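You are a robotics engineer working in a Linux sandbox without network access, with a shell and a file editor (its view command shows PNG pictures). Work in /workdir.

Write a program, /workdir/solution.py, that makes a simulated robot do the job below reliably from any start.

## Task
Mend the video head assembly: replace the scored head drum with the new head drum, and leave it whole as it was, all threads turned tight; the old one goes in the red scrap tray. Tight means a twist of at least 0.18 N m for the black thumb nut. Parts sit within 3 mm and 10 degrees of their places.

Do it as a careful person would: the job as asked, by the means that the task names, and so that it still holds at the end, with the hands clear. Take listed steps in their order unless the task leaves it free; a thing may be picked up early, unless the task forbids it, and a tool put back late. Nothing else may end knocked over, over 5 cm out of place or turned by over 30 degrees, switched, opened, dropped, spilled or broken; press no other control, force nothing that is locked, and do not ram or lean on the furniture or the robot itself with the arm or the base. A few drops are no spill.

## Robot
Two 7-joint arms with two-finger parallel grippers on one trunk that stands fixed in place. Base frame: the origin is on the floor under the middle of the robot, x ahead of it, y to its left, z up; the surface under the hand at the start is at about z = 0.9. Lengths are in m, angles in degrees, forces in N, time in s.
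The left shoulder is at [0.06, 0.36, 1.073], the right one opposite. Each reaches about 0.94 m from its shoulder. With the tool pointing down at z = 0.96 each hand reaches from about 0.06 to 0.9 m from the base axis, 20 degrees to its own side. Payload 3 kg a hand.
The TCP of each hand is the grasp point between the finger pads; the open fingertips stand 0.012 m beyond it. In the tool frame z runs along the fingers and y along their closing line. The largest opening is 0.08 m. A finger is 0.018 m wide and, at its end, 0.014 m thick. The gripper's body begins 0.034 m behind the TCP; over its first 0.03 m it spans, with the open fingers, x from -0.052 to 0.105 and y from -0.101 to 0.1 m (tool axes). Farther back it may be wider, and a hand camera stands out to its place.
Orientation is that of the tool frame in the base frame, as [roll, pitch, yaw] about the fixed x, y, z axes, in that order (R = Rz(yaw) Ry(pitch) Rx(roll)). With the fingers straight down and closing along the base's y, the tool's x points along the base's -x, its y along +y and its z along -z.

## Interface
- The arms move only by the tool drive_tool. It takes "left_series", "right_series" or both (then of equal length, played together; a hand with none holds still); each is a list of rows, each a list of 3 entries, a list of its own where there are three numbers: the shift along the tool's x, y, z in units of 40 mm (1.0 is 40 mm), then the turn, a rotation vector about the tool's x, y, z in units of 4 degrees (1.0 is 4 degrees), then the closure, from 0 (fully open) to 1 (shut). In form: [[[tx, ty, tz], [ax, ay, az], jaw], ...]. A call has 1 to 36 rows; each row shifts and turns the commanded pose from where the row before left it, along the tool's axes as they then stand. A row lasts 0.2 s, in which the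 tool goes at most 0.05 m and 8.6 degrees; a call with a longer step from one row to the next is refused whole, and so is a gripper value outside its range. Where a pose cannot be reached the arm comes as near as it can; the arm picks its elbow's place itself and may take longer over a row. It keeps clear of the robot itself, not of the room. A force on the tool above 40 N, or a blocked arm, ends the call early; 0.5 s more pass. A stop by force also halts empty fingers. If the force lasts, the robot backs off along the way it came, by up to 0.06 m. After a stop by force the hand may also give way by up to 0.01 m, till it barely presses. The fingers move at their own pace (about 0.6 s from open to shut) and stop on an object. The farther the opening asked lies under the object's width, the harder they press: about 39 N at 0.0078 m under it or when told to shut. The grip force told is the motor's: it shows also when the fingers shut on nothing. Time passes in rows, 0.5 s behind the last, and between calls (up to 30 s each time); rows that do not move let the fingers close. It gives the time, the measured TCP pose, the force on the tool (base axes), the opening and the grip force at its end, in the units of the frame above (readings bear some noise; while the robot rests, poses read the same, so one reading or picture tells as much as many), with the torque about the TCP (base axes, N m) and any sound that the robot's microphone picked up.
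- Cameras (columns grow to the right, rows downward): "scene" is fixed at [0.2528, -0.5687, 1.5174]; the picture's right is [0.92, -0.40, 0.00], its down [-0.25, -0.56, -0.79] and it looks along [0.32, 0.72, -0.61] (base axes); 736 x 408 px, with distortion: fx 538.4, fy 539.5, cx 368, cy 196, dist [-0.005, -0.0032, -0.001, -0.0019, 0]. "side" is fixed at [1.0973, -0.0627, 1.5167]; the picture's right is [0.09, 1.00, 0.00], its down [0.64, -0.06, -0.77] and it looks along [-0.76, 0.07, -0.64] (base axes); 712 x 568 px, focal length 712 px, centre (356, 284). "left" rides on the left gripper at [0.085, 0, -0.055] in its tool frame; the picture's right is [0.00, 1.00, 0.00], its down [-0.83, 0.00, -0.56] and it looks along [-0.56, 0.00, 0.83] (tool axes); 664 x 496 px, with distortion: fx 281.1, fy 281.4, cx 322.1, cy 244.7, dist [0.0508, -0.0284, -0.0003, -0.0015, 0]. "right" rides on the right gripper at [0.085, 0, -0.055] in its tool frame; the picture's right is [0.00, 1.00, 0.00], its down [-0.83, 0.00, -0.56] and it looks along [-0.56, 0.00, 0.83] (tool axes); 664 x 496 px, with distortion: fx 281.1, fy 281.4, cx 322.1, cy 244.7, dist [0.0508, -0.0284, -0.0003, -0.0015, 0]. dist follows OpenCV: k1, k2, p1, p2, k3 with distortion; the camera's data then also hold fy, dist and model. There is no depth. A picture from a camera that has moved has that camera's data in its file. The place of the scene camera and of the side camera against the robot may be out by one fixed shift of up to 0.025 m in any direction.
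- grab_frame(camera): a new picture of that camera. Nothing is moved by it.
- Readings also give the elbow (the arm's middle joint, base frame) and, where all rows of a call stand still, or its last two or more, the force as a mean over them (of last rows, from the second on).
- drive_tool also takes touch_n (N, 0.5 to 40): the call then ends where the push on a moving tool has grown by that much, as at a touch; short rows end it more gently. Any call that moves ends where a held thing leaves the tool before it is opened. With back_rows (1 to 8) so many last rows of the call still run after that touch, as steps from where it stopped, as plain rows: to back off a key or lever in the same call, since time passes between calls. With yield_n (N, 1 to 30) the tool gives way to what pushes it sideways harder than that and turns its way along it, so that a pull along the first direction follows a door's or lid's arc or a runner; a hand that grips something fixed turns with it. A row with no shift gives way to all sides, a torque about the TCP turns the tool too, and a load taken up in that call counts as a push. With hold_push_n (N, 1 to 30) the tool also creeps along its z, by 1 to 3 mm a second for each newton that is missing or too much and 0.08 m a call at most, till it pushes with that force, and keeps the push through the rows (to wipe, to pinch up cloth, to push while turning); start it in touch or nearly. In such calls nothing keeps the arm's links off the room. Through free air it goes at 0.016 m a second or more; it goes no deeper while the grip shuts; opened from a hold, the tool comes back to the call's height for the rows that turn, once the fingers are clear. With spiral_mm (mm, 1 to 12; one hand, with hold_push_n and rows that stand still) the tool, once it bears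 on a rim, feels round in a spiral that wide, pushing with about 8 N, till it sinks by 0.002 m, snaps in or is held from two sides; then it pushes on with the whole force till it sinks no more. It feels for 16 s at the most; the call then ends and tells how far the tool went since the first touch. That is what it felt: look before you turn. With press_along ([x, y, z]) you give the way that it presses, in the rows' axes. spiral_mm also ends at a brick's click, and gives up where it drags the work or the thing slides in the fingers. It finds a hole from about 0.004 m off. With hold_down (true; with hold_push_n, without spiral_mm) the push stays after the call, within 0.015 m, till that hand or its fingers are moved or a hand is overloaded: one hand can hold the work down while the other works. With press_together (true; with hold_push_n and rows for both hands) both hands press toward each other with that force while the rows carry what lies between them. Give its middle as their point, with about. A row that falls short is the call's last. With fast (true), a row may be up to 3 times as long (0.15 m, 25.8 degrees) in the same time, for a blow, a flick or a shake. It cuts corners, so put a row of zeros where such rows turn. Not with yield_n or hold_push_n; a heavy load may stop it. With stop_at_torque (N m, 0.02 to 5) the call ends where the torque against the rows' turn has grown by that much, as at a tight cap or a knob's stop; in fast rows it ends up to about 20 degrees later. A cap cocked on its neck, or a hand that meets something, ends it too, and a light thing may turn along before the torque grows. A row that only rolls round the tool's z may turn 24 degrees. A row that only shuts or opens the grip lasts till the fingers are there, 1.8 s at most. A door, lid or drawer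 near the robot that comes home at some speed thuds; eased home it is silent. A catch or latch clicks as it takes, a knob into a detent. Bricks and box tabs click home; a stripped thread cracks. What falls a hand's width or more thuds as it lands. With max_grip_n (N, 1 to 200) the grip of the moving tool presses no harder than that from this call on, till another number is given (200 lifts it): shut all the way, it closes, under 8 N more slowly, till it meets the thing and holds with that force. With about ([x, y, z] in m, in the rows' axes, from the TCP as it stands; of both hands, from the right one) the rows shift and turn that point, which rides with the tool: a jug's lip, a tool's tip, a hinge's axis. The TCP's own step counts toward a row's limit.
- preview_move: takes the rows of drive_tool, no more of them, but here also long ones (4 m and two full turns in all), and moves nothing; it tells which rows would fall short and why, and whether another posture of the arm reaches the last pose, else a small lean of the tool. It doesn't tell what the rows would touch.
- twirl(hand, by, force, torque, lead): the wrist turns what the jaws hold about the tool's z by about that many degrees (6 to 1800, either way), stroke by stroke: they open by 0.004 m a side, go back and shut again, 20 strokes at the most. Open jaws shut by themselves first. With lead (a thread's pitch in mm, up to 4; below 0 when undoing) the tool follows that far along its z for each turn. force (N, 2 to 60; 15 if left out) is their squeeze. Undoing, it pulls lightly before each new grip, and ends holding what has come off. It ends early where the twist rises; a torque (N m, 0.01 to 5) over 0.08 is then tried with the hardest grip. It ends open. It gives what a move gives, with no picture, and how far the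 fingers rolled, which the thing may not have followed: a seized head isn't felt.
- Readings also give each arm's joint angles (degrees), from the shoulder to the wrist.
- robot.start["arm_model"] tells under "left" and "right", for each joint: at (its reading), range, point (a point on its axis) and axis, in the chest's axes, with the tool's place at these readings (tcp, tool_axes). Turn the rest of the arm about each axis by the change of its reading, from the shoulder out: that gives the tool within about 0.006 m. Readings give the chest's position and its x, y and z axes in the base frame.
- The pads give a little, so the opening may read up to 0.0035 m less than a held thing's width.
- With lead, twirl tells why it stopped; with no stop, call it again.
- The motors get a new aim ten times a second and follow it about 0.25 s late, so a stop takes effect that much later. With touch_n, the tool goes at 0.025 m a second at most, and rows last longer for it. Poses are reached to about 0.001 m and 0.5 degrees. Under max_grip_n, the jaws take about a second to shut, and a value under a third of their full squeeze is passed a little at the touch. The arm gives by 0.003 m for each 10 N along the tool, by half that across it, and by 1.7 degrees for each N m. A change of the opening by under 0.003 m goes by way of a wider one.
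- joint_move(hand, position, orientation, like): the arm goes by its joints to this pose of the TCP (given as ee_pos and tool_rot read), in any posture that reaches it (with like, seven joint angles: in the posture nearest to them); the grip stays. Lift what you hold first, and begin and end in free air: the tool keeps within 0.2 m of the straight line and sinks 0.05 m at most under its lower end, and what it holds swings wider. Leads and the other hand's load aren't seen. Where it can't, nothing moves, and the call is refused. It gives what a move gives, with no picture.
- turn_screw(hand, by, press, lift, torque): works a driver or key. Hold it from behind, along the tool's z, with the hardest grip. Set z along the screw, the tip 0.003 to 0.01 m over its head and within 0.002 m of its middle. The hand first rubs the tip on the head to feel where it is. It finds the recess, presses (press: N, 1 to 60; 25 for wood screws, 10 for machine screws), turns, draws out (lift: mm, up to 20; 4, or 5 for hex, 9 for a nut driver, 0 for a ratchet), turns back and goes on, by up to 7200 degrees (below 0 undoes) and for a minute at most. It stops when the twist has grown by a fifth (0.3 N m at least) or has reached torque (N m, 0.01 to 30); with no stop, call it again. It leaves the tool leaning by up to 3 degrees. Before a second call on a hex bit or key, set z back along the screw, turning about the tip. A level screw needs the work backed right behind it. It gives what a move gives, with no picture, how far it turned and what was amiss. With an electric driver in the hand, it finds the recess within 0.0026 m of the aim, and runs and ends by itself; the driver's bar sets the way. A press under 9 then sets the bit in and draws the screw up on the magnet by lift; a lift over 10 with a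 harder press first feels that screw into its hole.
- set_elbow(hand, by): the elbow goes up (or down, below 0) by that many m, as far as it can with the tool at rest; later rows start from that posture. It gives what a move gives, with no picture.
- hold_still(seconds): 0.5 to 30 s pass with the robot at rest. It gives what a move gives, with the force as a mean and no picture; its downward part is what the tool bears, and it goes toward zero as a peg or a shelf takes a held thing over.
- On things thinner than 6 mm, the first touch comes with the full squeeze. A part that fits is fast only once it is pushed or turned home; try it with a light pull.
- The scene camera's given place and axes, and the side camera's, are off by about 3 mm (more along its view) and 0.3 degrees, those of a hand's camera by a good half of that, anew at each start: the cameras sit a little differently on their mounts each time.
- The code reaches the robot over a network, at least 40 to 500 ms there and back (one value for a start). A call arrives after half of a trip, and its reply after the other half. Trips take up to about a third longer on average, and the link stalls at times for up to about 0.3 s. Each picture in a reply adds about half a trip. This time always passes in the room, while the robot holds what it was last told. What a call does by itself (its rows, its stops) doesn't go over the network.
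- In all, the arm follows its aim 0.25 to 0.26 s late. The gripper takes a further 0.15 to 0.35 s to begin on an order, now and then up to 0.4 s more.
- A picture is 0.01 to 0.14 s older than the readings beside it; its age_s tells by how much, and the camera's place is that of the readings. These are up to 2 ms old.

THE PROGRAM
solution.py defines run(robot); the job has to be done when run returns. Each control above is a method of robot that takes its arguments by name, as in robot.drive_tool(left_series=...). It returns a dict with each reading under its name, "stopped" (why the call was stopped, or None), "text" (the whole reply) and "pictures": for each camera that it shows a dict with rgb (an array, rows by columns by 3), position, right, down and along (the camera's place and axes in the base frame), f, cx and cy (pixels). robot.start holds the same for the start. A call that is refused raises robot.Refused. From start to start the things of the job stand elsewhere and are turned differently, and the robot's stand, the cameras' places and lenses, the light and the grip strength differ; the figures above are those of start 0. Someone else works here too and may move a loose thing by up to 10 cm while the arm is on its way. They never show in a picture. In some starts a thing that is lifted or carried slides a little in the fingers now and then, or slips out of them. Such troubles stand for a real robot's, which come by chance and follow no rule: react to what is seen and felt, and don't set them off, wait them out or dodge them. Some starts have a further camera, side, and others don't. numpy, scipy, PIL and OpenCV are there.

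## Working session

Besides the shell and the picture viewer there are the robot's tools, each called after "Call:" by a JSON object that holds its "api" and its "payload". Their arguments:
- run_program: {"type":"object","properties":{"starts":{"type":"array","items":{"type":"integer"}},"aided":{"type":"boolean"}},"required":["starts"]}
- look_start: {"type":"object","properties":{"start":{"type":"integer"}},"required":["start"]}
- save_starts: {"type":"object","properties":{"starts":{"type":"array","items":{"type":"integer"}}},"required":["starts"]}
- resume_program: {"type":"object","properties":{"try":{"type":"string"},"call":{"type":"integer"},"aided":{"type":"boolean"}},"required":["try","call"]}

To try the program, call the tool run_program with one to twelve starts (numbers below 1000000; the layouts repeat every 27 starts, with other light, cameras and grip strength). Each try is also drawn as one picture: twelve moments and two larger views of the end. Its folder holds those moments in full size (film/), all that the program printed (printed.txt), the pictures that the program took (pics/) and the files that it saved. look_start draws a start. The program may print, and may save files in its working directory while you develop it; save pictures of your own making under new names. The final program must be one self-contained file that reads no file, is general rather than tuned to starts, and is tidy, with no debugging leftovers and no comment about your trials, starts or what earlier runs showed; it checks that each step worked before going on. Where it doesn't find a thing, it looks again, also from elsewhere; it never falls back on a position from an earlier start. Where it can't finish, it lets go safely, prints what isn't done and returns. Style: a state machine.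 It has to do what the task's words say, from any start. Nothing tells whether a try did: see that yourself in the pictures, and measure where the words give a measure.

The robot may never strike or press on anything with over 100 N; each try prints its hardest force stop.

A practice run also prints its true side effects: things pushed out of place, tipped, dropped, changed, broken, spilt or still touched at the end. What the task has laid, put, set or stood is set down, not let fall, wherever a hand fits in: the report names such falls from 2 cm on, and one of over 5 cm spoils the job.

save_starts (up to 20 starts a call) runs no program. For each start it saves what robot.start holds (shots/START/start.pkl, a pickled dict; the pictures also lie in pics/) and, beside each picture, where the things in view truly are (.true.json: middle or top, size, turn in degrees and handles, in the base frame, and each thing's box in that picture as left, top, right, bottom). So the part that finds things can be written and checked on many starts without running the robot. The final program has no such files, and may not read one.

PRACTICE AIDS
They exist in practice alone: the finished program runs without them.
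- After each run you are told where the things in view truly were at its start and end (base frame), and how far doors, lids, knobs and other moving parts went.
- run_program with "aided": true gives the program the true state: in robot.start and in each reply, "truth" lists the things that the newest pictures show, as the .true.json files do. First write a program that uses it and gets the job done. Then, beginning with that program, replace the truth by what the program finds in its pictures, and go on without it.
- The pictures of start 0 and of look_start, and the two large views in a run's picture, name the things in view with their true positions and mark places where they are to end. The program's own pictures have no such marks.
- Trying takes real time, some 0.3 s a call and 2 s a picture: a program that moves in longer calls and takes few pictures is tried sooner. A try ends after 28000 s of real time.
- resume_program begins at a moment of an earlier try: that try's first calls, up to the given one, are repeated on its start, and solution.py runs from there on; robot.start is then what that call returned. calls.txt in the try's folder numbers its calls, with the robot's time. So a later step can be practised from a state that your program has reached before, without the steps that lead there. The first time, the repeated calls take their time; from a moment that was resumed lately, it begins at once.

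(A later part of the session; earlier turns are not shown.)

View /workdir/runs/042_start120/film.png

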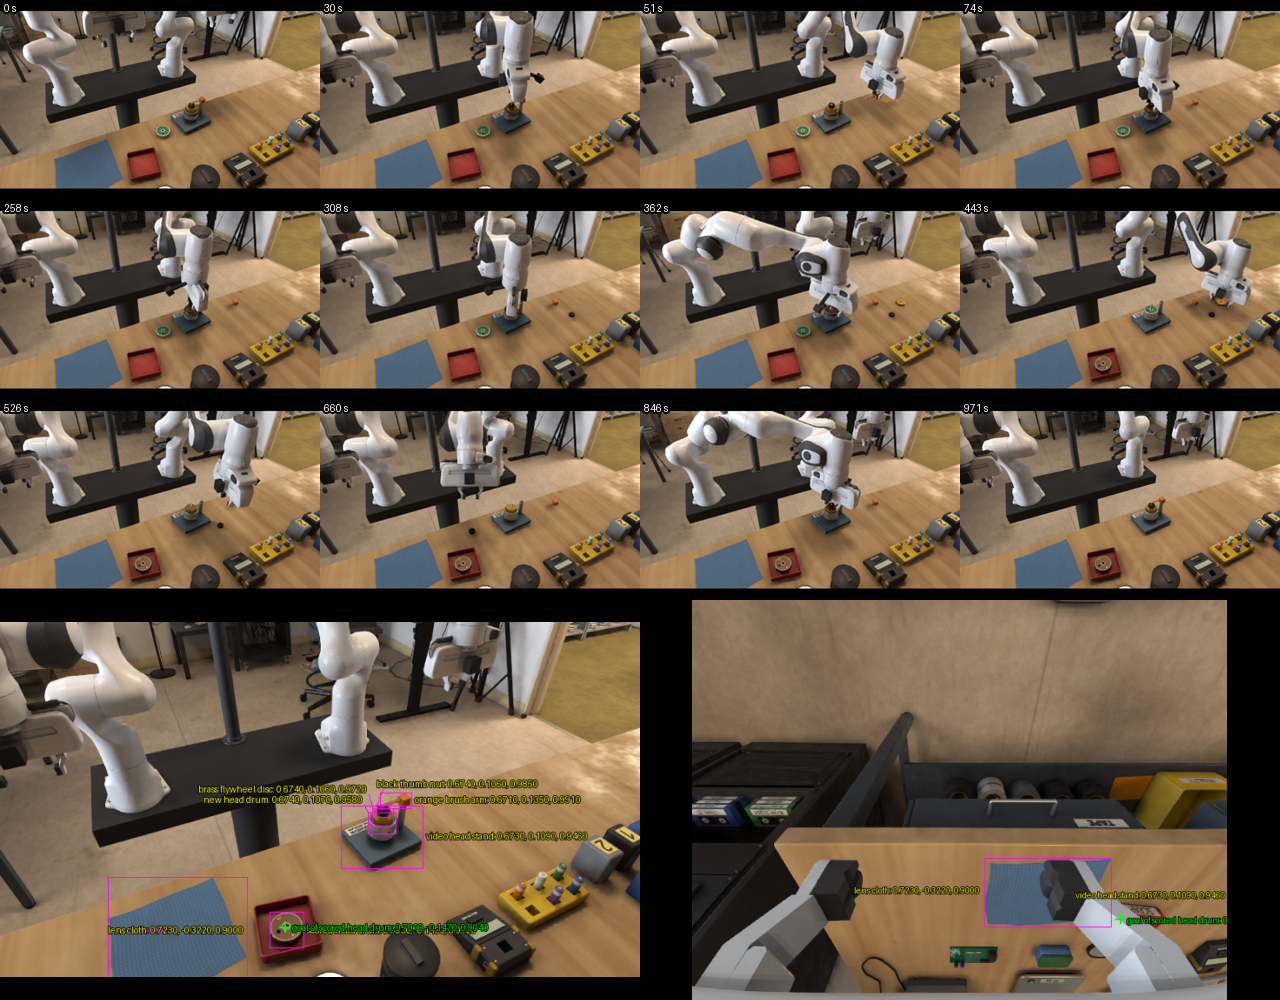

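Call:
{"api": "run_program", "payload": {"starts": [124,125,126,132,134,135,137,138,139,140,141,500123]}}

```text
start 124: the program ran to its end; ended at 804 s after 247 calls; force stops 0; side effects: none; picture: runs/043_start124/film.png
truly, at the start (base frame, m): video head stand middle [0.591, 0.023, 0.946], turned -103.0 degrees; new head drum middle [0.741, -0.006, 0.908], turned -169.0 degrees; brass flywheel disc middle [0.59, 0.02, 0.972], turned -103.0 degrees; black thumb nut middle [0.59, 0.02, 0.985], turned -103.0 degrees; orange brush arm middle [0.597, 0.048, 0.991], turned -103.0 degrees; scored head drum middle [0.59, 0.02, 0.958], turned -103.0 degrees; red scrap tray top [0.695, -0.135, 0.904], turned -98.0 degrees; rechargeable cell middle [0.813, 0.24, 0.93], turned -90.0 degrees; rechargeable cell middle [0.813, 0.29, 0.93], turned -90.0 degrees; rechargeable cell middle [0.813, 0.34, 0.93], turned -90.0 degrees; rechargeable cell middle [0.847, 0.29, 0.93], turned -90.0 degrees; cell block middle [0.83, 0.29, 0.912], turned -90.0 degrees; rechargeable cell middle [0.847, 0.34, 0.93], turned -90.0 degrees; cell tester test key middle [0.817, 0.14, 0.921], slid to -0.0 (shut 0.0, open 0.002); lens cloth middle [0.623, -0.322, 0.9]; camera battery middle [0.82, 0.43, 0.936], turned -90.0 degrees
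truly, at the end (base frame, m): video head stand middle [0.591, 0.023, 0.946], turned -102.0 degrees; new head drum middle [0.59, 0.02, 0.958], turned -103.0 degrees; brass flywheel disc middle [0.59, 0.02, 0.972], turned -101.0 degrees; black thumb nut middle [0.59, 0.02, 0.985], turned -164.0 degrees; orange brush arm middle [0.597, 0.048, 0.991], turned -101.0 degrees; scored head drum middle [0.696, -0.134, 0.912], turned -93.0 degrees; red scrap tray top [0.695, -0.135, 0.904], turned -98.0 degrees; lens cloth middle [0.623, -0.322, 0.9]; tape drawer middle [0.679, -0.35, 0.775], slid to 0.0 (shut 0.0, open 0.36); camera battery middle [0.82, 0.5, 0.936], turned -90.0 degrees; camera battery middle [0.82, 0.43, 0.936], turned -90.0 degrees; rechargeable cell middle [0.813, 0.34, 0.93], turned -90.0 degrees
truly, parts that move: cell tester test key slides from 0 (shut) to 2 (open) mm: -0 at the start, -0 to -0 on the way, -0 at the end; media drawer slides from 0 (shut) to 360 (open) mm: 0 at the start, 0 to 0 on the way, 0 at the end; parcel scale tare button slides from 0 (shut) to 2 (open) mm: -0 at the start, -0 to -0 on the way, -0 at the end; tape drawer slides from 0 (shut) to 360 (open) mm: 0 at the start, 0 to 0 on the way, 0 at the end
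Trying again: the new drum has turned
The thumb nut bears 0.29 N m.
Done: the new drum is in, the nut is tight and the scored drum lies in the tray.

start 125: the program ran to its end; ended at 802 s after 221 calls; force stops 0; side effects: none; picture: runs/043_start125/film.png
truly, at the start (base frame, m): video head stand middle [0.75, -0.036, 0.946], turned -102.0 degrees; new head drum middle [0.723, 0.133, 0.908], turned 171.0 degrees; brass flywheel disc middle [0.749, -0.039, 0.972], turned -102.0 degrees; black thumb nut middle [0.749, -0.039, 0.985], turned -102.0 degrees; orange brush arm middle [0.755, -0.011, 0.991], turned -102.0 degrees; scored head drum middle [0.749, -0.039, 0.958], turned -102.0 degrees; red scrap tray top [0.658, -0.213, 0.904], turned -99.0 degrees; red scrap tray middle [0.658, -0.213, 0.912], turned -99.0 degrees; rechargeable cell middle [0.863, 0.24, 0.93], turned -90.0 degrees; rechargeable cell middle [0.863, 0.29, 0.93], turned -90.0 degrees; rechargeable cell middle [0.863, 0.19, 0.93], turned -90.0 degrees; lens cloth middle [0.673, -0.372, 0.9]; camera battery middle [0.87, 0.38, 0.936], turned -90.0 degrees; cell block middle [0.88, 0.24, 0.912], turned -90.0 degrees; rechargeable cell middle [0.897, 0.24, 0.93], turned -90.0 degrees; rechargeable cell middle [0.897, 0.29, 0.93], turned -90.0 degrees
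truly, at the end (base frame, m): video head stand middle [0.75, -0.036, 0.946], turned -102.0 degrees; new head drum middle [0.749, -0.039, 0.958], turned -103.0 degrees; brass flywheel disc middle [0.749, -0.039, 0.972], turned -106.0 degrees; black thumb nut middle [0.749, -0.039, 0.985], turned -27.0 degrees; orange brush arm middle [0.755, -0.011, 0.991], turned -101.0 degrees; scored head drum middle [0.658, -0.214, 0.912], turned -64.0 degrees; red scrap tray top [0.658, -0.213, 0.904], turned -99.0 degrees; lens cloth middle [0.673, -0.372, 0.9]; red scrap tray middle [0.658, -0.213, 0.912], turned -99.0 degrees; tape drawer middle [0.729, -0.4, 0.775], slid to 0.0 (shut 0.0, open 0.36)
truly, parts that move: cell tester test key slides from 0 (shut) to 2 (open) mm: -0 at the start, -0 to -0 on the way, -0 at the end; parcel scale tare button slides from 0 (shut) to 2 (open) mm: -0 at the start, -0 to -0 on the way, -0 at the end; tape drawer slides from 0 (shut) to 360 (open) mm: 0 at the start, 0 to 0 on the way, 0 at the end
Trying again: the new drum needs another grasp
The thumb nut bears 0.32 N m.
Done: the new drum is in, the nut is tight and the scored drum lies in the tray.

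start 126: the program ran to its end; ended at 697 s after 210 calls; force stops 0; side effects: none; picture: runs/043_start126/film.png
truly, at the start (base frame, m): video head stand middle [0.647, -0.02, 0.946], turned -74.0 degrees; new head drum middle [0.79, 0.127, 0.908], turned -15.0 degrees; brass flywheel disc middle [0.648, -0.023, 0.972], turned -74.0 degrees; black thumb nut middle [0.648, -0.023, 0.985], turned -74.0 degrees; orange brush arm middle [0.64, 0.004, 0.991], turned -74.0 degrees; scored head drum middle [0.648, -0.023, 0.958], turned -74.0 degrees; red scrap tray top [0.788, -0.043, 0.904], turned -175.0 degrees; lens cloth middle [0.673, -0.372, 0.9]; rechargeable cell middle [0.863, 0.24, 0.93], turned -90.0 degrees; rechargeable cell middle [0.863, 0.19, 0.93], turned -90.0 degrees; rechargeable cell middle [0.863, 0.29, 0.93], turned -90.0 degrees; cell block middle [0.88, 0.24, 0.912], turned -90.0 degrees; rechargeable cell middle [0.897, 0.24, 0.93], turned -90.0 degrees; cell tester test key middle [0.867, 0.09, 0.921], slid to -0.0 (shut 0.0, open 0.002); camera battery middle [0.87, 0.38, 0.936], turned -90.0 degrees; rechargeable cell middle [0.897, 0.29, 0.93], turned -90.0 degrees
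truly, at the end (base frame, m): video head stand middle [0.647, -0.02, 0.946], turned -74.0 degrees; new head drum middle [0.648, -0.023, 0.958], turned -74.0 degrees; brass flywheel disc middle [0.647, -0.023, 0.972], turned -64.0 degrees; black thumb nut middle [0.648, -0.023, 0.985], turned -11.0 degrees; orange brush arm middle [0.639, 0.004, 0.991], turned -73.0 degrees; scored head drum middle [0.788, -0.043, 0.912], turned 150.0 degrees; red scrap tray top [0.788, -0.043, 0.904], turned -175.0 degrees; lens cloth middle [0.673, -0.372, 0.9]; tape drawer middle [0.729, -0.4, 0.775], slid to 0.0 (shut 0.0, open 0.36)
truly, parts that move: cell tester test key slides from 0 (shut) to 2 (open) mm: -0 at the start, -0 to -0 on the way, -0 at the end; tape drawer slides from 0 (shut) to 360 (open) mm: 0 at the start, 0 to 0 on the way, 0 at the end; label printer power switch turns from -7 (shut) to 7 (open) degrees: -7 at the start, -7 to -7 on the way, -7 at the end; label printer print key slides from 0 (shut) to 2 (open) mm: -0 at the start, -0 to -0 on the way, -0 at the end
The thumb nut bears 0.26 N m.
Done: the new drum is in, the nut is tight and the scored drum lies in the tray.

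start 132: the program ran to its end; ended at 781 s after 251 calls; force stops 0; side effects: none; picture: runs/043_start132/film.png
truly, at the start (base frame, m): video head stand middle [0.756, -0.128, 0.946], turned -106.0 degrees; new head drum middle [0.733, 0.099, 0.908], turned -7.0 degrees; brass flywheel disc middle [0.755, -0.131, 0.972], turned -106.0 degrees; black thumb nut middle [0.755, -0.131, 0.985], turned -106.0 degrees; orange brush arm middle [0.763, -0.104, 0.991], turned -106.0 degrees; scored head drum middle [0.755, -0.131, 0.958], turned -106.0 degrees; red scrap tray top [0.752, -0.298, 0.904], turned -62.0 degrees; red scrap tray middle [0.752, -0.298, 0.912], turned -62.0 degrees; lens cloth middle [0.773, -0.472, 0.9]
truly, at the end (base frame, m): video head stand middle [0.756, -0.129, 0.946], turned -106.0 degrees; new head drum middle [0.755, -0.132, 0.958], turned -106.0 degrees; brass flywheel disc middle [0.755, -0.132, 0.972], turned -112.0 degrees; black thumb nut middle [0.755, -0.131, 0.985], turned 4.0 degrees; orange brush arm middle [0.763, -0.104, 0.991], turned -105.0 degrees; scored head drum middle [0.753, -0.299, 0.912], turned -137.0 degrees; red scrap tray top [0.752, -0.298, 0.904], turned -62.0 degrees; lens cloth middle [0.773, -0.472, 0.9]; red scrap tray middle [0.752, -0.298, 0.912], turned -62.0 degrees
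truly, parts that move: cell tester test key slides from 0 (shut) to 2 (open) mm: -0 at the start, -0 to -0 on the way, -0 at the end; media drawer slides from 0 (shut) to 360 (open) mm: 0 at the start, 0 to 0 on the way, 0 at the end; parcel scale tare button slides from 0 (shut) to 2 (open) mm: -0 at the start, -0 to -0 on the way, -0 at the end; tape drawer slides from 0 (shut) to 360 (open) mm: 0 at the start, 0 to 0 on the way, 0 at the end
Trying again: the new drum needs another grasp
Trying again: the thumb nut has moved
Trying again: the thumb nut needs another grasp
The thumb nut bears 0.26 N m.
Done: the new drum is in, the nut is tight and the scored drum lies in the tray.

start 134: the program ran to its end; ended at 727 s after 211 calls; force stops 0; side effects: none; picture: runs/043_start134/film.png
truly, at the start (base frame, m): video head stand middle [0.568, -0.086, 0.946], turned -83.0 degrees; new head drum middle [0.766, -0.101, 0.908], turned -82.0 degrees; brass flywheel disc middle [0.569, -0.089, 0.972], turned -83.0 degrees; black thumb nut middle [0.569, -0.089, 0.985], turned -83.0 degrees; orange brush arm middle [0.565, -0.061, 0.991], turned -83.0 degrees; scored head drum middle [0.569, -0.089, 0.958], turned -83.0 degrees; red scrap tray top [0.713, -0.262, 0.904], turned -92.0 degrees; rechargeable cell middle [0.813, 0.19, 0.93], turned -90.0 degrees; rechargeable cell middle [0.813, 0.24, 0.93], turned -90.0 degrees; rechargeable cell middle [0.813, 0.14, 0.93], turned -90.0 degrees; rechargeable cell middle [0.847, 0.19, 0.93], turned -90.0 degrees; rechargeable cell middle [0.847, 0.24, 0.93], turned -90.0 degrees; cell block middle [0.83, 0.19, 0.912], turned -90.0 degrees; camera battery middle [0.82, 0.33, 0.936],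 turned -90.0 degrees; cell tester test key middle [0.817, 0.04, 0.921], slid to -0.0 (shut 0.0, open 0.002); camera battery middle [0.82, 0.4, 0.936], turned -90.0 degrees
truly, at the end (base frame, m): video head stand middle [0.568, -0.086, 0.946], turned -83.0 degrees; new head drum middle [0.568, -0.089, 0.958], turned -83.0 degrees; brass flywheel disc middle [0.569, -0.089, 0.972], turned -92.0 degrees; black thumb nut middle [0.568, -0.089, 0.985], turned 43.0 degrees; orange brush arm middle [0.565, -0.061, 0.991], turned -83.0 degrees; scored head drum middle [0.713, -0.262, 0.912], turned 123.0 degrees; red scrap tray top [0.713, -0.262, 0.904], turned -92.0 degrees; lens cloth middle [0.623, -0.422, 0.9]; tape drawer middle [0.679, -0.45, 0.775], slid to 0.0 (shut 0.0, open 0.36); red scrap tray middle [0.713, -0.262, 0.912], turned -92.0 degrees; camera battery middle [0.82, 0.4, 0.936], turned -90.0 degrees
truly, parts that move: cell tester test key slides from 0 (shut) to 2 (open) mm: -0 at the start, -0 to -0 on the way, -0 at the end; parcel scale tare button slides from 0 (shut) to 2 (open) mm: -0 at the start, -0 to -0 on the way, -0 at the end; tape drawer slides from 0 (shut) to 360 (open) mm: 0 at the start, 0 to 0 on the way, 0 at the end
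The thumb nut bears 0.26 N m.
Done: the new drum is in, the nut is tight and the scored drum lies in the tray.

start 135: the program ran to its end; ended at 680 s after 196 calls; force stops 0; side effects: none; picture: runs/043_start135/film.png
truly, at the start (base frame, m): video head stand middle [0.6, -0.017, 0.946], turned -115.0 degrees; new head drum middle [0.555, 0.146, 0.908], turned -53.0 degrees; brass flywheel disc middle [0.599, -0.02, 0.972], turned -115.0 degrees; black thumb nut middle [0.599, -0.02, 0.985], turned -115.0 degrees; orange brush arm middle [0.611, 0.006, 0.991], turned -115.0 degrees; scored head drum middle [0.599, -0.02, 0.958], turned -115.0 degrees; red scrap tray top [0.657, -0.21, 0.904], turned -96.0 degrees; red scrap tray middle [0.657, -0.21, 0.912], turned -96.0 degrees; lens cloth middle [0.623, -0.372, 0.9]; lens cap middle [0.85, -0.07, 0.984], turned 0.0 degrees; rechargeable cell middle [0.813, 0.19, 0.93], turned -90.0 degrees; polarising filter middle [0.82, -0.18, 0.903], turned 0.0 degrees; rechargeable cell middle [0.813, 0.24, 0.93], turned -90.0 degrees; cleaning sponge middle [0.83, -0.3, 0.914], turned -90.0 degrees; camera lens middle [0.85, -0.07, 0.937], turned 0.0 degrees; rechargeable cell middle [0.813, 0.29, 0.93], turned -90.0 degrees
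truly, at the end (base frame, m): video head stand middle [0.6, -0.017, 0.946], turned -115.0 degrees; new head drum middle [0.599, -0.02, 0.958], turned -115.0 degrees; brass flywheel disc middle [0.599, -0.02, 0.972], turned -124.0 degrees; black thumb nut middle [0.599, -0.02, 0.985], turned -40.0 degrees; orange brush arm middle [0.611, 0.006, 0.991], turned -115.0 degrees; scored head drum middle [0.657, -0.21, 0.912], turned -90.0 degrees; red scrap tray top [0.657, -0.21, 0.904], turned -96.0 degrees; lens cloth middle [0.623, -0.372, 0.9]; red scrap tray middle [0.657, -0.21, 0.912], turned -96.0 degrees; tape drawer middle [0.679, -0.4, 0.775], slid to 0.0 (shut 0.0, open 0.36); camera battery middle [0.82, 0.45, 0.936], turned -90.0 degrees; camera battery middle [0.82, 0.38, 0.936], turned -90.0 degrees
truly, parts that move: cell tester test key slides from 0 (shut) to 2 (open) mm: -0 at the start, -0 to -0 on the way, -0 at the end; media drawer slides from 0 (shut) to 360 (open) mm: 0 at the start, 0 to 0 on the way, 0 at the end; parcel scale tare button slides from 0 (shut) to 2 (open) mm: -0 at the start, -0 to -0 on the way, -0 at the end; tape drawer slides from 0 (shut) to 360 (open) mm: 0 at the start, 0 to 0 on the way, 0 at the end
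Trying again: the new drum has moved
The thumb nut bears 0.26 N m.
Done: the new drum is in, the nut is tight and the scored drum lies in the tray.

start 137: the program ran to its end; ended at 765 s after 239 calls; force stops 0; side effects: none; picture: runs/043_start137/film.png
truly, at the start (base frame, m): video head stand middle [0.688, -0.065, 0.946], turned -111.0 degrees; new head drum middle [0.838, 0.062, 0.908], turned -62.0 degrees; brass flywheel disc middle [0.687, -0.068, 0.972], turned -111.0 degrees; black thumb nut middle [0.687, -0.068, 0.985], turned -111.0 degrees; orange brush arm middle [0.698, -0.041, 0.991], turned -111.0 degrees; scored head drum middle [0.687, -0.068, 0.958], turned -111.0 degrees; red scrap tray top [0.72, -0.241, 0.904], turned -83.0 degrees; red scrap tray middle [0.72, -0.241, 0.912], turned -83.0 degrees; lens cloth middle [0.723, -0.422, 0.9]
truly, at the end (base frame, m): video head stand middle [0.688, -0.065, 0.946], turned -111.0 degrees; new head drum middle [0.687, -0.067, 0.958], turned -111.0 degrees; brass flywheel disc middle [0.688, -0.068, 0.972], turned 139.0 degrees; black thumb nut middle [0.687, -0.068, 0.985], turned 118.0 degrees; orange brush arm middle [0.697, -0.041, 0.991], turned -111.0 degrees; scored head drum middle [0.719, -0.238, 0.912], turned -68.0 degrees; red scrap tray top [0.72, -0.241, 0.904], turned -83.0 degrees; lens cloth middle [0.723, -0.422, 0.9]; red scrap tray middle [0.72, -0.241, 0.912], turned -83.0 degrees
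truly, parts that move: media drawer slides from 0 (shut) to 360 (open) mm: 0 at the start, 0 to 0 on the way, 0 at the end; cell tester test key slides from 0 (shut) to 2 (open) mm: -0 at the start, -0 to -0 on the way, -0 at the end; parcel scale tare button slides from 0 (shut) to 2 (open) mm: -0 at the start, -0 to -0 on the way, -0 at the end
Trying again: the new drum needs another grasp
The thumb nut bears 0.26 N m.
Done: the new drum is in, the nut is tight and the scored drum lies in the tray.

start 138: the program ran to its end; ended at 762 s after 226 calls; force stops 0; side effects: none; picture: runs/043_start138/film.png
truly, at the start (base frame, m): video head stand middle [0.637, -0.094, 0.946], turned -111.0 degrees; new head drum middle [0.79, -0.008, 0.908], turned 127.0 degrees; brass flywheel disc middle [0.636, -0.097, 0.972], turned -111.0 degrees; black thumb nut middle [0.636, -0.097, 0.985], turned -111.0 degrees; orange brush arm middle [0.646, -0.07, 0.991], turned -111.0 degrees; scored head drum middle [0.636, -0.097, 0.958], turned -111.0 degrees; red scrap tray top [0.783, -0.135, 0.904], turned -172.0 degrees; lens cloth middle [0.673, -0.472, 0.9]; red scrap tray middle [0.783, -0.135, 0.912], turned -172.0 degrees; lens cap middle [0.9, -0.17, 0.984], turned 0.0 degrees; rechargeable cell middle [0.863, 0.19, 0.93], turned -90.0 degrees; rechargeable cell middle [0.863, 0.14, 0.93], turned -90.0 degrees; polarising filter middle [0.87, -0.28, 0.903], turned 0.0 degrees; camera battery middle [0.87, 0.28, 0.936], turned -90.0 degrees; rechargeable cell middle [0.863, 0.09, 0.93], turned -90.0 degrees
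truly, at the end (base frame, m): video head stand middle [0.637, -0.094, 0.946], turned -111.0 degrees; new head drum middle [0.636, -0.097, 0.958], turned -110.0 degrees; brass flywheel disc middle [0.636, -0.097, 0.972], turned 147.0 degrees; black thumb nut middle [0.636, -0.097, 0.985], turned 30.0 degrees; orange brush arm middle [0.646, -0.07, 0.991], turned -111.0 degrees; scored head drum middle [0.781, -0.135, 0.912], turned 112.0 degrees; red scrap tray top [0.783, -0.135, 0.904], turned -172.0 degrees; lens cloth middle [0.673, -0.472, 0.9]; tape drawer middle [0.729, -0.5, 0.775], slid to 0.0 (shut 0.0, open 0.36)
truly, parts that move: cell tester test key slides from 0 (shut) to 2 (open) mm: -0 at the start, -0 to -0 on the way, -0 at the end; media drawer slides from 0 (shut) to 360 (open) mm: 0 at the start, 0 to 0 on the way, 0 at the end; tape drawer slides from 0 (shut) to 360 (open) mm: 0 at the start, 0 to 0 on the way, 0 at the end; parcel scale tare button slides from 0 (shut) to 2 (open) mm: -0 at the start, -0 to -0 on the way, -0 at the end; label printer power switch turns from -7 (shut) to 7 (open) degrees: -7 at the start, -7 to -7 on the way, -7 at the end; label printer print key slides from 0 (shut) to 2 (open) mm: -0 at the start, -0 to -0 on the way, -0 at the end
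Trying again: the new drum needs another grasp
Trying again: the flywheel has moved
Trying again: the thumb nut has moved
Trying again: the thumb nut has moved
The thumb nut bears 0.32 N m.
Done: the new drum is in, the nut is tight and the scored drum lies in the tray.

start 139: the program ran to its end; ended at 754 s after 233 calls; force stops 0; side effects: none; picture: runs/043_start139/film.png
truly, at the start (base frame, m): video head stand middle [0.743, 0.063, 0.946], turned -84.0 degrees; new head drum middle [0.865, 0.064, 0.908], turned -138.0 degrees; brass flywheel disc middle [0.744, 0.06, 0.972], turned -84.0 degrees; black thumb nut middle [0.744, 0.06, 0.985], turned -84.0 degrees; orange brush arm middle [0.741, 0.088, 0.991], turned -84.0 degrees; scored head drum middle [0.744, 0.06, 0.958], turned -84.0 degrees; red scrap tray top [0.788, -0.108, 0.904], turned -96.0 degrees; lens cloth middle [0.773, -0.322, 0.9]; red scrap tray middle [0.788, -0.108, 0.912], turned -96.0 degrees
truly, at the end (base frame, m): video head stand middle [0.743, 0.063, 0.946], turned -84.0 degrees; new head drum middle [0.744, 0.06, 0.958], turned -80.0 degrees; brass flywheel disc middle [0.744, 0.06, 0.972], turned -169.0 degrees; black thumb nut middle [0.744, 0.06, 0.985], turned -103.0 degrees; orange brush arm middle [0.74, 0.088, 0.991], turned -85.0 degrees; scored head drum middle [0.789, -0.105, 0.912], turned -131.0 degrees; red scrap tray top [0.788, -0.108, 0.904], turned -96.0 degrees; lens cloth middle [0.773, -0.322, 0.9]
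truly, parts that move: cell tester test key slides from 0 (shut) to 2 (open) mm: -0 at the start, -0 to -0 on the way, -0 at the end; media drawer slides from 0 (shut) to 360 (open) mm: 0 at the start, 0 to 0 on the way, 0 at the end; tape drawer slides from 0 (shut) to 360 (open) mm: 0 at the start, 0 to 0 on the way, 0 at the end; parcel scale tare button slides from 0 (shut) to 2 (open) mm: -0 at the start, -0 to -0 on the way, -0 at the end
Trying again: the scored drum needs another grasp
Trying again: the new drum needs another grasp
Trying again: the flywheel has moved
The thumb nut bears 0.29 N m.
Done: the new drum is in, the nut is tight and the scored drum lies in the tray.

start 140: the program ran to its end; ended at 754 s after 232 calls; force stops 0; side effects: none; picture: runs/043_start140/film.png
truly, at the start (base frame, m): video head stand middle [0.679, 0.196, 0.946], turned -94.0 degrees; new head drum middle [0.671, -0.009, 0.908], turned 36.0 degrees; brass flywheel disc middle [0.679, 0.193, 0.972], turned -94.0 degrees; black thumb nut middle [0.679, 0.193, 0.985], turned -94.0 degrees; orange brush arm middle [0.681, 0.221, 0.991], turned -94.0 degrees; scored head drum middle [0.679, 0.193, 0.958], turned -94.0 degrees; red scrap tray top [0.79, -0.059, 0.904], turned 70.0 degrees; red scrap tray middle [0.79, -0.059, 0.912], turned 70.0 degrees; lens cloth middle [0.723, -0.272, 0.9]; lens cap middle [0.95, 0.03, 0.984], turned 0.0 degrees
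truly, at the end (base frame, m): video head stand middle [0.679, 0.196, 0.946], turned -94.0 degrees; new head drum middle [0.679, 0.192, 0.958], turned -95.0 degrees; brass flywheel disc middle [0.68, 0.193, 0.972], turned -94.0 degrees; black thumb nut middle [0.679, 0.193, 0.985], turned 64.0 degrees; orange brush arm middle [0.681, 0.221, 0.991], turned -95.0 degrees; scored head drum middle [0.792, -0.057, 0.912], turned 95.0 degrees; red scrap tray top [0.79, -0.059, 0.904], turned 70.0 degrees; lens cloth middle [0.723, -0.272, 0.9]
truly, parts that move: cell tester test key slides from 0 (shut) to 2 (open) mm: -0 at the start, -0 to -0 on the way, -0 at the end; media drawer slides from 0 (shut) to 360 (open) mm: 0 at the start, 0 to 0 on the way, 0 at the end; tape drawer slides from 0 (shut) to 360 (open) mm: 0 at the start, 0 to 0 on the way, 0 at the end; parcel scale tare button slides from 0 (shut) to 2 (open) mm: -0 at the start, -0 to -0 on the way, -0 at the end
Trying again: the scored drum needs another grasp
The thumb nut bears 0.26 N m.
Done: the new drum is in, the nut is tight and the scored drum lies in the tray.

start 141: the program ran to its end; ended at 723 s after 222 calls; force stops 0; side effects: none; picture: runs/043_start141/film.png
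truly, at the start (base frame, m): video head stand middle [0.783, -0.065, 0.946], turned -83.0 degrees; new head drum middle [0.646, -0.039, 0.908], turned 177.0 degrees; brass flywheel disc middle [0.783, -0.067, 0.972], turned -83.0 degrees; black thumb nut middle [0.783, -0.067, 0.985], turned -83.0 degrees; orange brush arm middle [0.78, -0.039, 0.991], turned -83.0 degrees; scored head drum middle [0.783, -0.067, 0.958], turned -83.0 degrees; red scrap tray top [0.727, -0.243, 0.904], turned -89.0 degrees; lens cloth middle [0.723, -0.422, 0.9]; red scrap tray middle [0.727, -0.243, 0.912], turned -89.0 degrees; rechargeable cell middle [0.913, 0.19, 0.93], turned -90.0 degrees; rechargeable cell middle [0.913, 0.24, 0.93], turned -90.0 degrees; rechargeable cell middle [0.913, 0.14, 0.93], turned -90.0 degrees; camera battery middle [0.92, 0.33, 0.936], turned -90.0 degrees; rechargeable cell middle [0.947, 0.19, 0.93], turned -90.0 degrees; rechargeable cell middle [0.947, 0.24, 0.93], turned -90.0 degrees; cell block middle [0.93, 0.19, 0.912], turned -90.0 degrees
truly, at the end (base frame, m): video head stand middle [0.782, -0.064, 0.946], turned -83.0 degrees; new head drum middle [0.783, -0.068, 0.958], turned -83.0 degrees; brass flywheel disc middle [0.783, -0.067, 0.972], turned -82.0 degrees; black thumb nut middle [0.783, -0.067, 0.985], turned -26.0 degrees; orange brush arm middle [0.779, -0.039, 0.991], turned -83.0 degrees; scored head drum middle [0.727, -0.245, 0.912], turned -124.0 degrees; red scrap tray top [0.727, -0.243, 0.904], turned -89.0 degrees; lens cloth middle [0.723, -0.422, 0.9]; red scrap tray middle [0.727, -0.243, 0.912], turned -89.0 degrees
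truly, parts that move: media drawer slides from 0 (shut) to 360 (open) mm: 0 at the start, 0 to 0 on the way, 0 at the end; cell tester test key slides from 0 (shut) to 2 (open) mm: -0 at the start, -0 to -0 on the way, -0 at the end; parcel scale tare button slides from 0 (shut) to 2 (open) mm: -0 at the start, -0 to -0 on the way, -0 at the end
The thumb nut bears 0.32 N m.
Trying again: the brush arm is not where it was
Done: the new drum is in, the nut is tight and the scored drum lies in the tray.

start 500123: the program ran to its end; ended at 768 s after 220 calls; force stops 0; side effects: none; picture: runs/043_start500123/film.png
truly, at the start (base frame, m): video head stand middle [0.688, -0.065, 0.946], turned -111.0 degrees; new head drum middle [0.838, 0.062, 0.908], turned -62.0 degrees; brass flywheel disc middle [0.687, -0.068, 0.972], turned -111.0 degrees; black thumb nut middle [0.687, -0.068, 0.985], turned -111.0 degrees; orange brush arm middle [0.698, -0.041, 0.991], turned -111.0 degrees; scored head drum middle [0.687, -0.068, 0.958], turned -111.0 degrees; red scrap tray top [0.72, -0.241, 0.904], turned -83.0 degrees; red scrap tray middle [0.72, -0.241, 0.912], turned -83.0 degrees; lens cloth middle [0.723, -0.422, 0.9]; rechargeable cell middle [0.913, 0.14, 0.93], turned -90.0 degrees; rechargeable cell middle [0.913, 0.19, 0.93], turned -90.0 degrees; rechargeable cell middle [0.913, 0.24, 0.93], turned -90.0 degrees; rechargeable cell middle [0.947, 0.19, 0.93], turned -90.0 degrees; cell block middle [0.93, 0.19, 0.912], turned -90.0 degrees; cell tester test key middle [0.917, 0.04, 0.921], slid to -0.0 (shut 0.0, open 0.002); rechargeable cell middle [0.947, 0.24, 0.93], turned -90.0 degrees
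truly, at the end (base frame, m): video head stand middle [0.688, -0.065, 0.946], turned -111.0 degrees; new head drum middle [0.687, -0.068, 0.958], turned -112.0 degrees; brass flywheel disc middle [0.687, -0.068, 0.972], turned -120.0 degrees; black thumb nut middle [0.687, -0.067, 0.985], turned -132.0 degrees; orange brush arm middle [0.697, -0.041, 0.991], turned -111.0 degrees; scored head drum middle [0.721, -0.242, 0.912], turned -148.0 degrees; red scrap tray top [0.72, -0.241, 0.904], turned -83.0 degrees; lens cloth middle [0.723, -0.422, 0.9]; red scrap tray middle [0.72, -0.241, 0.912], turned -83.0 degrees
truly, parts that move: cell tester test key slides from 0 (shut) to 2 (open) mm: -0 at the start, -0 to -0 on the way, -0 at the end; media drawer slides from 0 (shut) to 360 (open) mm: 0 at the start, 0 to 0 on the way, 0 at the end; parcel scale tare button slides from 0 (shut) to 2 (open) mm: -0 at the start, -0 to -0 on the way, -0 at the end
Trying again: the new drum needs another grasp
The thumb nut bears 0.27 N m.
Done: the new drum is in, the nut is tight and the scored drum lies in the tray.
```

```bash
cd /workdir && grep -c "slipped out" runs/04[123]_start*/printed.txt | grep -v ":0"; grep -h "slipped out" runs/04[123]_start*/printed.txt | wc -l; grep -h "bears" runs/04[123]_start*/printed.txt | sort | sed -n '1p;$p'; grep -h "Trying" runs/04[123]_start*/printed.txt | sed 's/the \(new drum\|scored drum\|flywheel\|thumb nut\|brush arm\)/X/' | sort | uniq -c; grep -L "^Done" runs/04[123]_start*/printed.txt; cmp solution.py runs/043_start500123/solution.py && echo same; ls runs/043_start137/pics | grep png | tr '\n' ' '
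```

```text
runs/041_start104/printed.txt:1
runs/041_start107/printed.txt:1
runs/041_start110/printed.txt:1
runs/042_start112/printed.txt:3
runs/042_start113/printed.txt:1
runs/042_start114/printed.txt:2
runs/042_start115/printed.txt:1
runs/042_start120/printed.txt:2
12
The thumb nut bears 0.26 N m.
The thumb nut bears 0.40 N m.
      1 Trying again: X does not come to rest there
      9 Trying again: X has moved
      6 Trying again: X has turned
      1 Trying again: X is not where it was
      5 Trying again: X lay askew and needs another look
      1 Trying again: X needs another approach
     16 Trying again: X needs another grasp
     12 Trying again: X slipped out of the fingers
      1 Trying again: the fingers did not close on X
same
000_left.png 000_right.png 000_scene.png 000_side.png 002_left.png 003_right.png 006_left.png 007_right.png 012_left.png 015_left.png 018_left.png 021_left.png 035_left.png 041_left.png 045_left.png 066_left.png 071_left.png 075_left.png 084_left.png 089_left.png 094_right.png 096_right.png 098_right.png 101_right.png 112_right.png 118_right.png 125_left.png 128_left.png 134_left.png 139_left.png 142_left.png 145_left.png 154_left.png 166_left.png 170_left.png 173_left.png 178_left.png 189_left.png 192_left.png 195_left.png 204_left.png 237_left.png 239_left.png 242_left.png 250_left.png 260_left.png 265_right.png 
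```

```bash
cd /workdir && python3 - <<'EOF'
import glob, cv2, numpy as np
tiles=[]
for f in sorted(glob.glob('runs/043_start137/pics/*_left.png')+glob.glob('runs/043_start137/pics/*_right.png')):
    im=cv2.imread(f); hsv=cv2.cvtColor(im,cv2.COLOR_BGR2HSV)
    m=((hsv[...,0]>15)&(hsv[...,0]<28)&(hsv[...,1]>185)&(hsv[...,2]>90)).astype(np.uint8)
    n,l,st,c=cv2.connectedComponentsWithStats(m)
    if n<2: continue
    k=1+st[1:,4].argmax()
    if st[k,4]>3000 and st[k,2]<170 and 80<c[k][0]<580 and 80<c[k][1]<410:
        x,y=map(int,c[k]); tiles.append((st[k,4],f,cv2.resize(im[y-80:y+80,x-80:x+80],(320,320),interpolation=cv2.INTER_CUBIC)))
print([(t[0],t[1][-13:]) for t in tiles])
t=[x[2] for x in tiles][:8]; t+= [np.zeros((320,320,3),np.uint8)]*(8-len(t))
cv2.imwrite('v/flywheel_closeups.png',np.vstack([np.hstack(t[:4]),np.hstack(t[4:])]))
EOF
```

```text
[]
```

```bash
cd /workdir && python3 - <<'EOF'
import cv2, numpy as np
t=[]
for n in ('075_left','089_left','173_left','178_left','189_left','192_left'):
    im=cv2.imread(f'runs/043_start137/pics/{n}.png'); t.append(cv2.resize(im[150:450,172:472],(420,420),interpolation=cv2.INTER_CUBIC))
cv2.imwrite('v/flywheel_closeups.png',np.vstack([np.hstack(t[:3]),np.hstack(t[3:])]))
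EOF
```

```text
(no output)
```

View /workdir/v/flywheel_closeups.png

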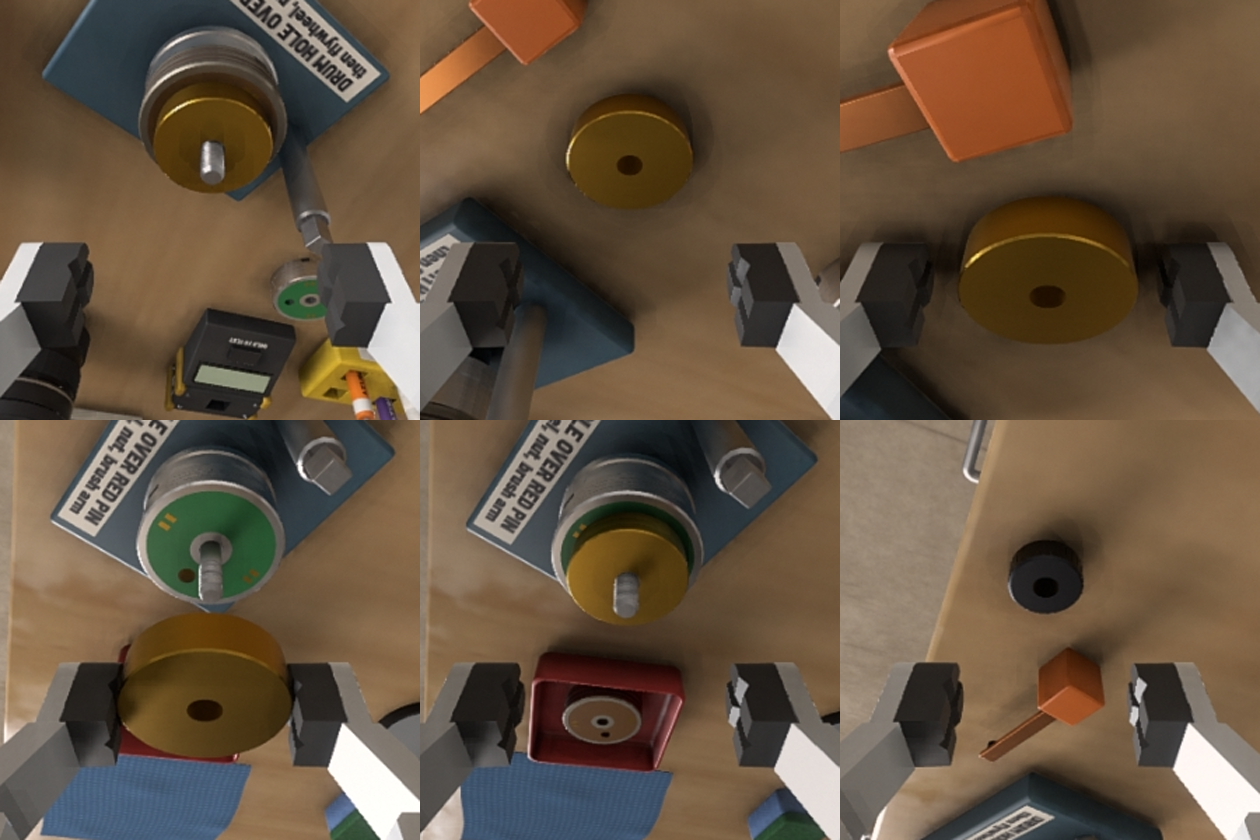

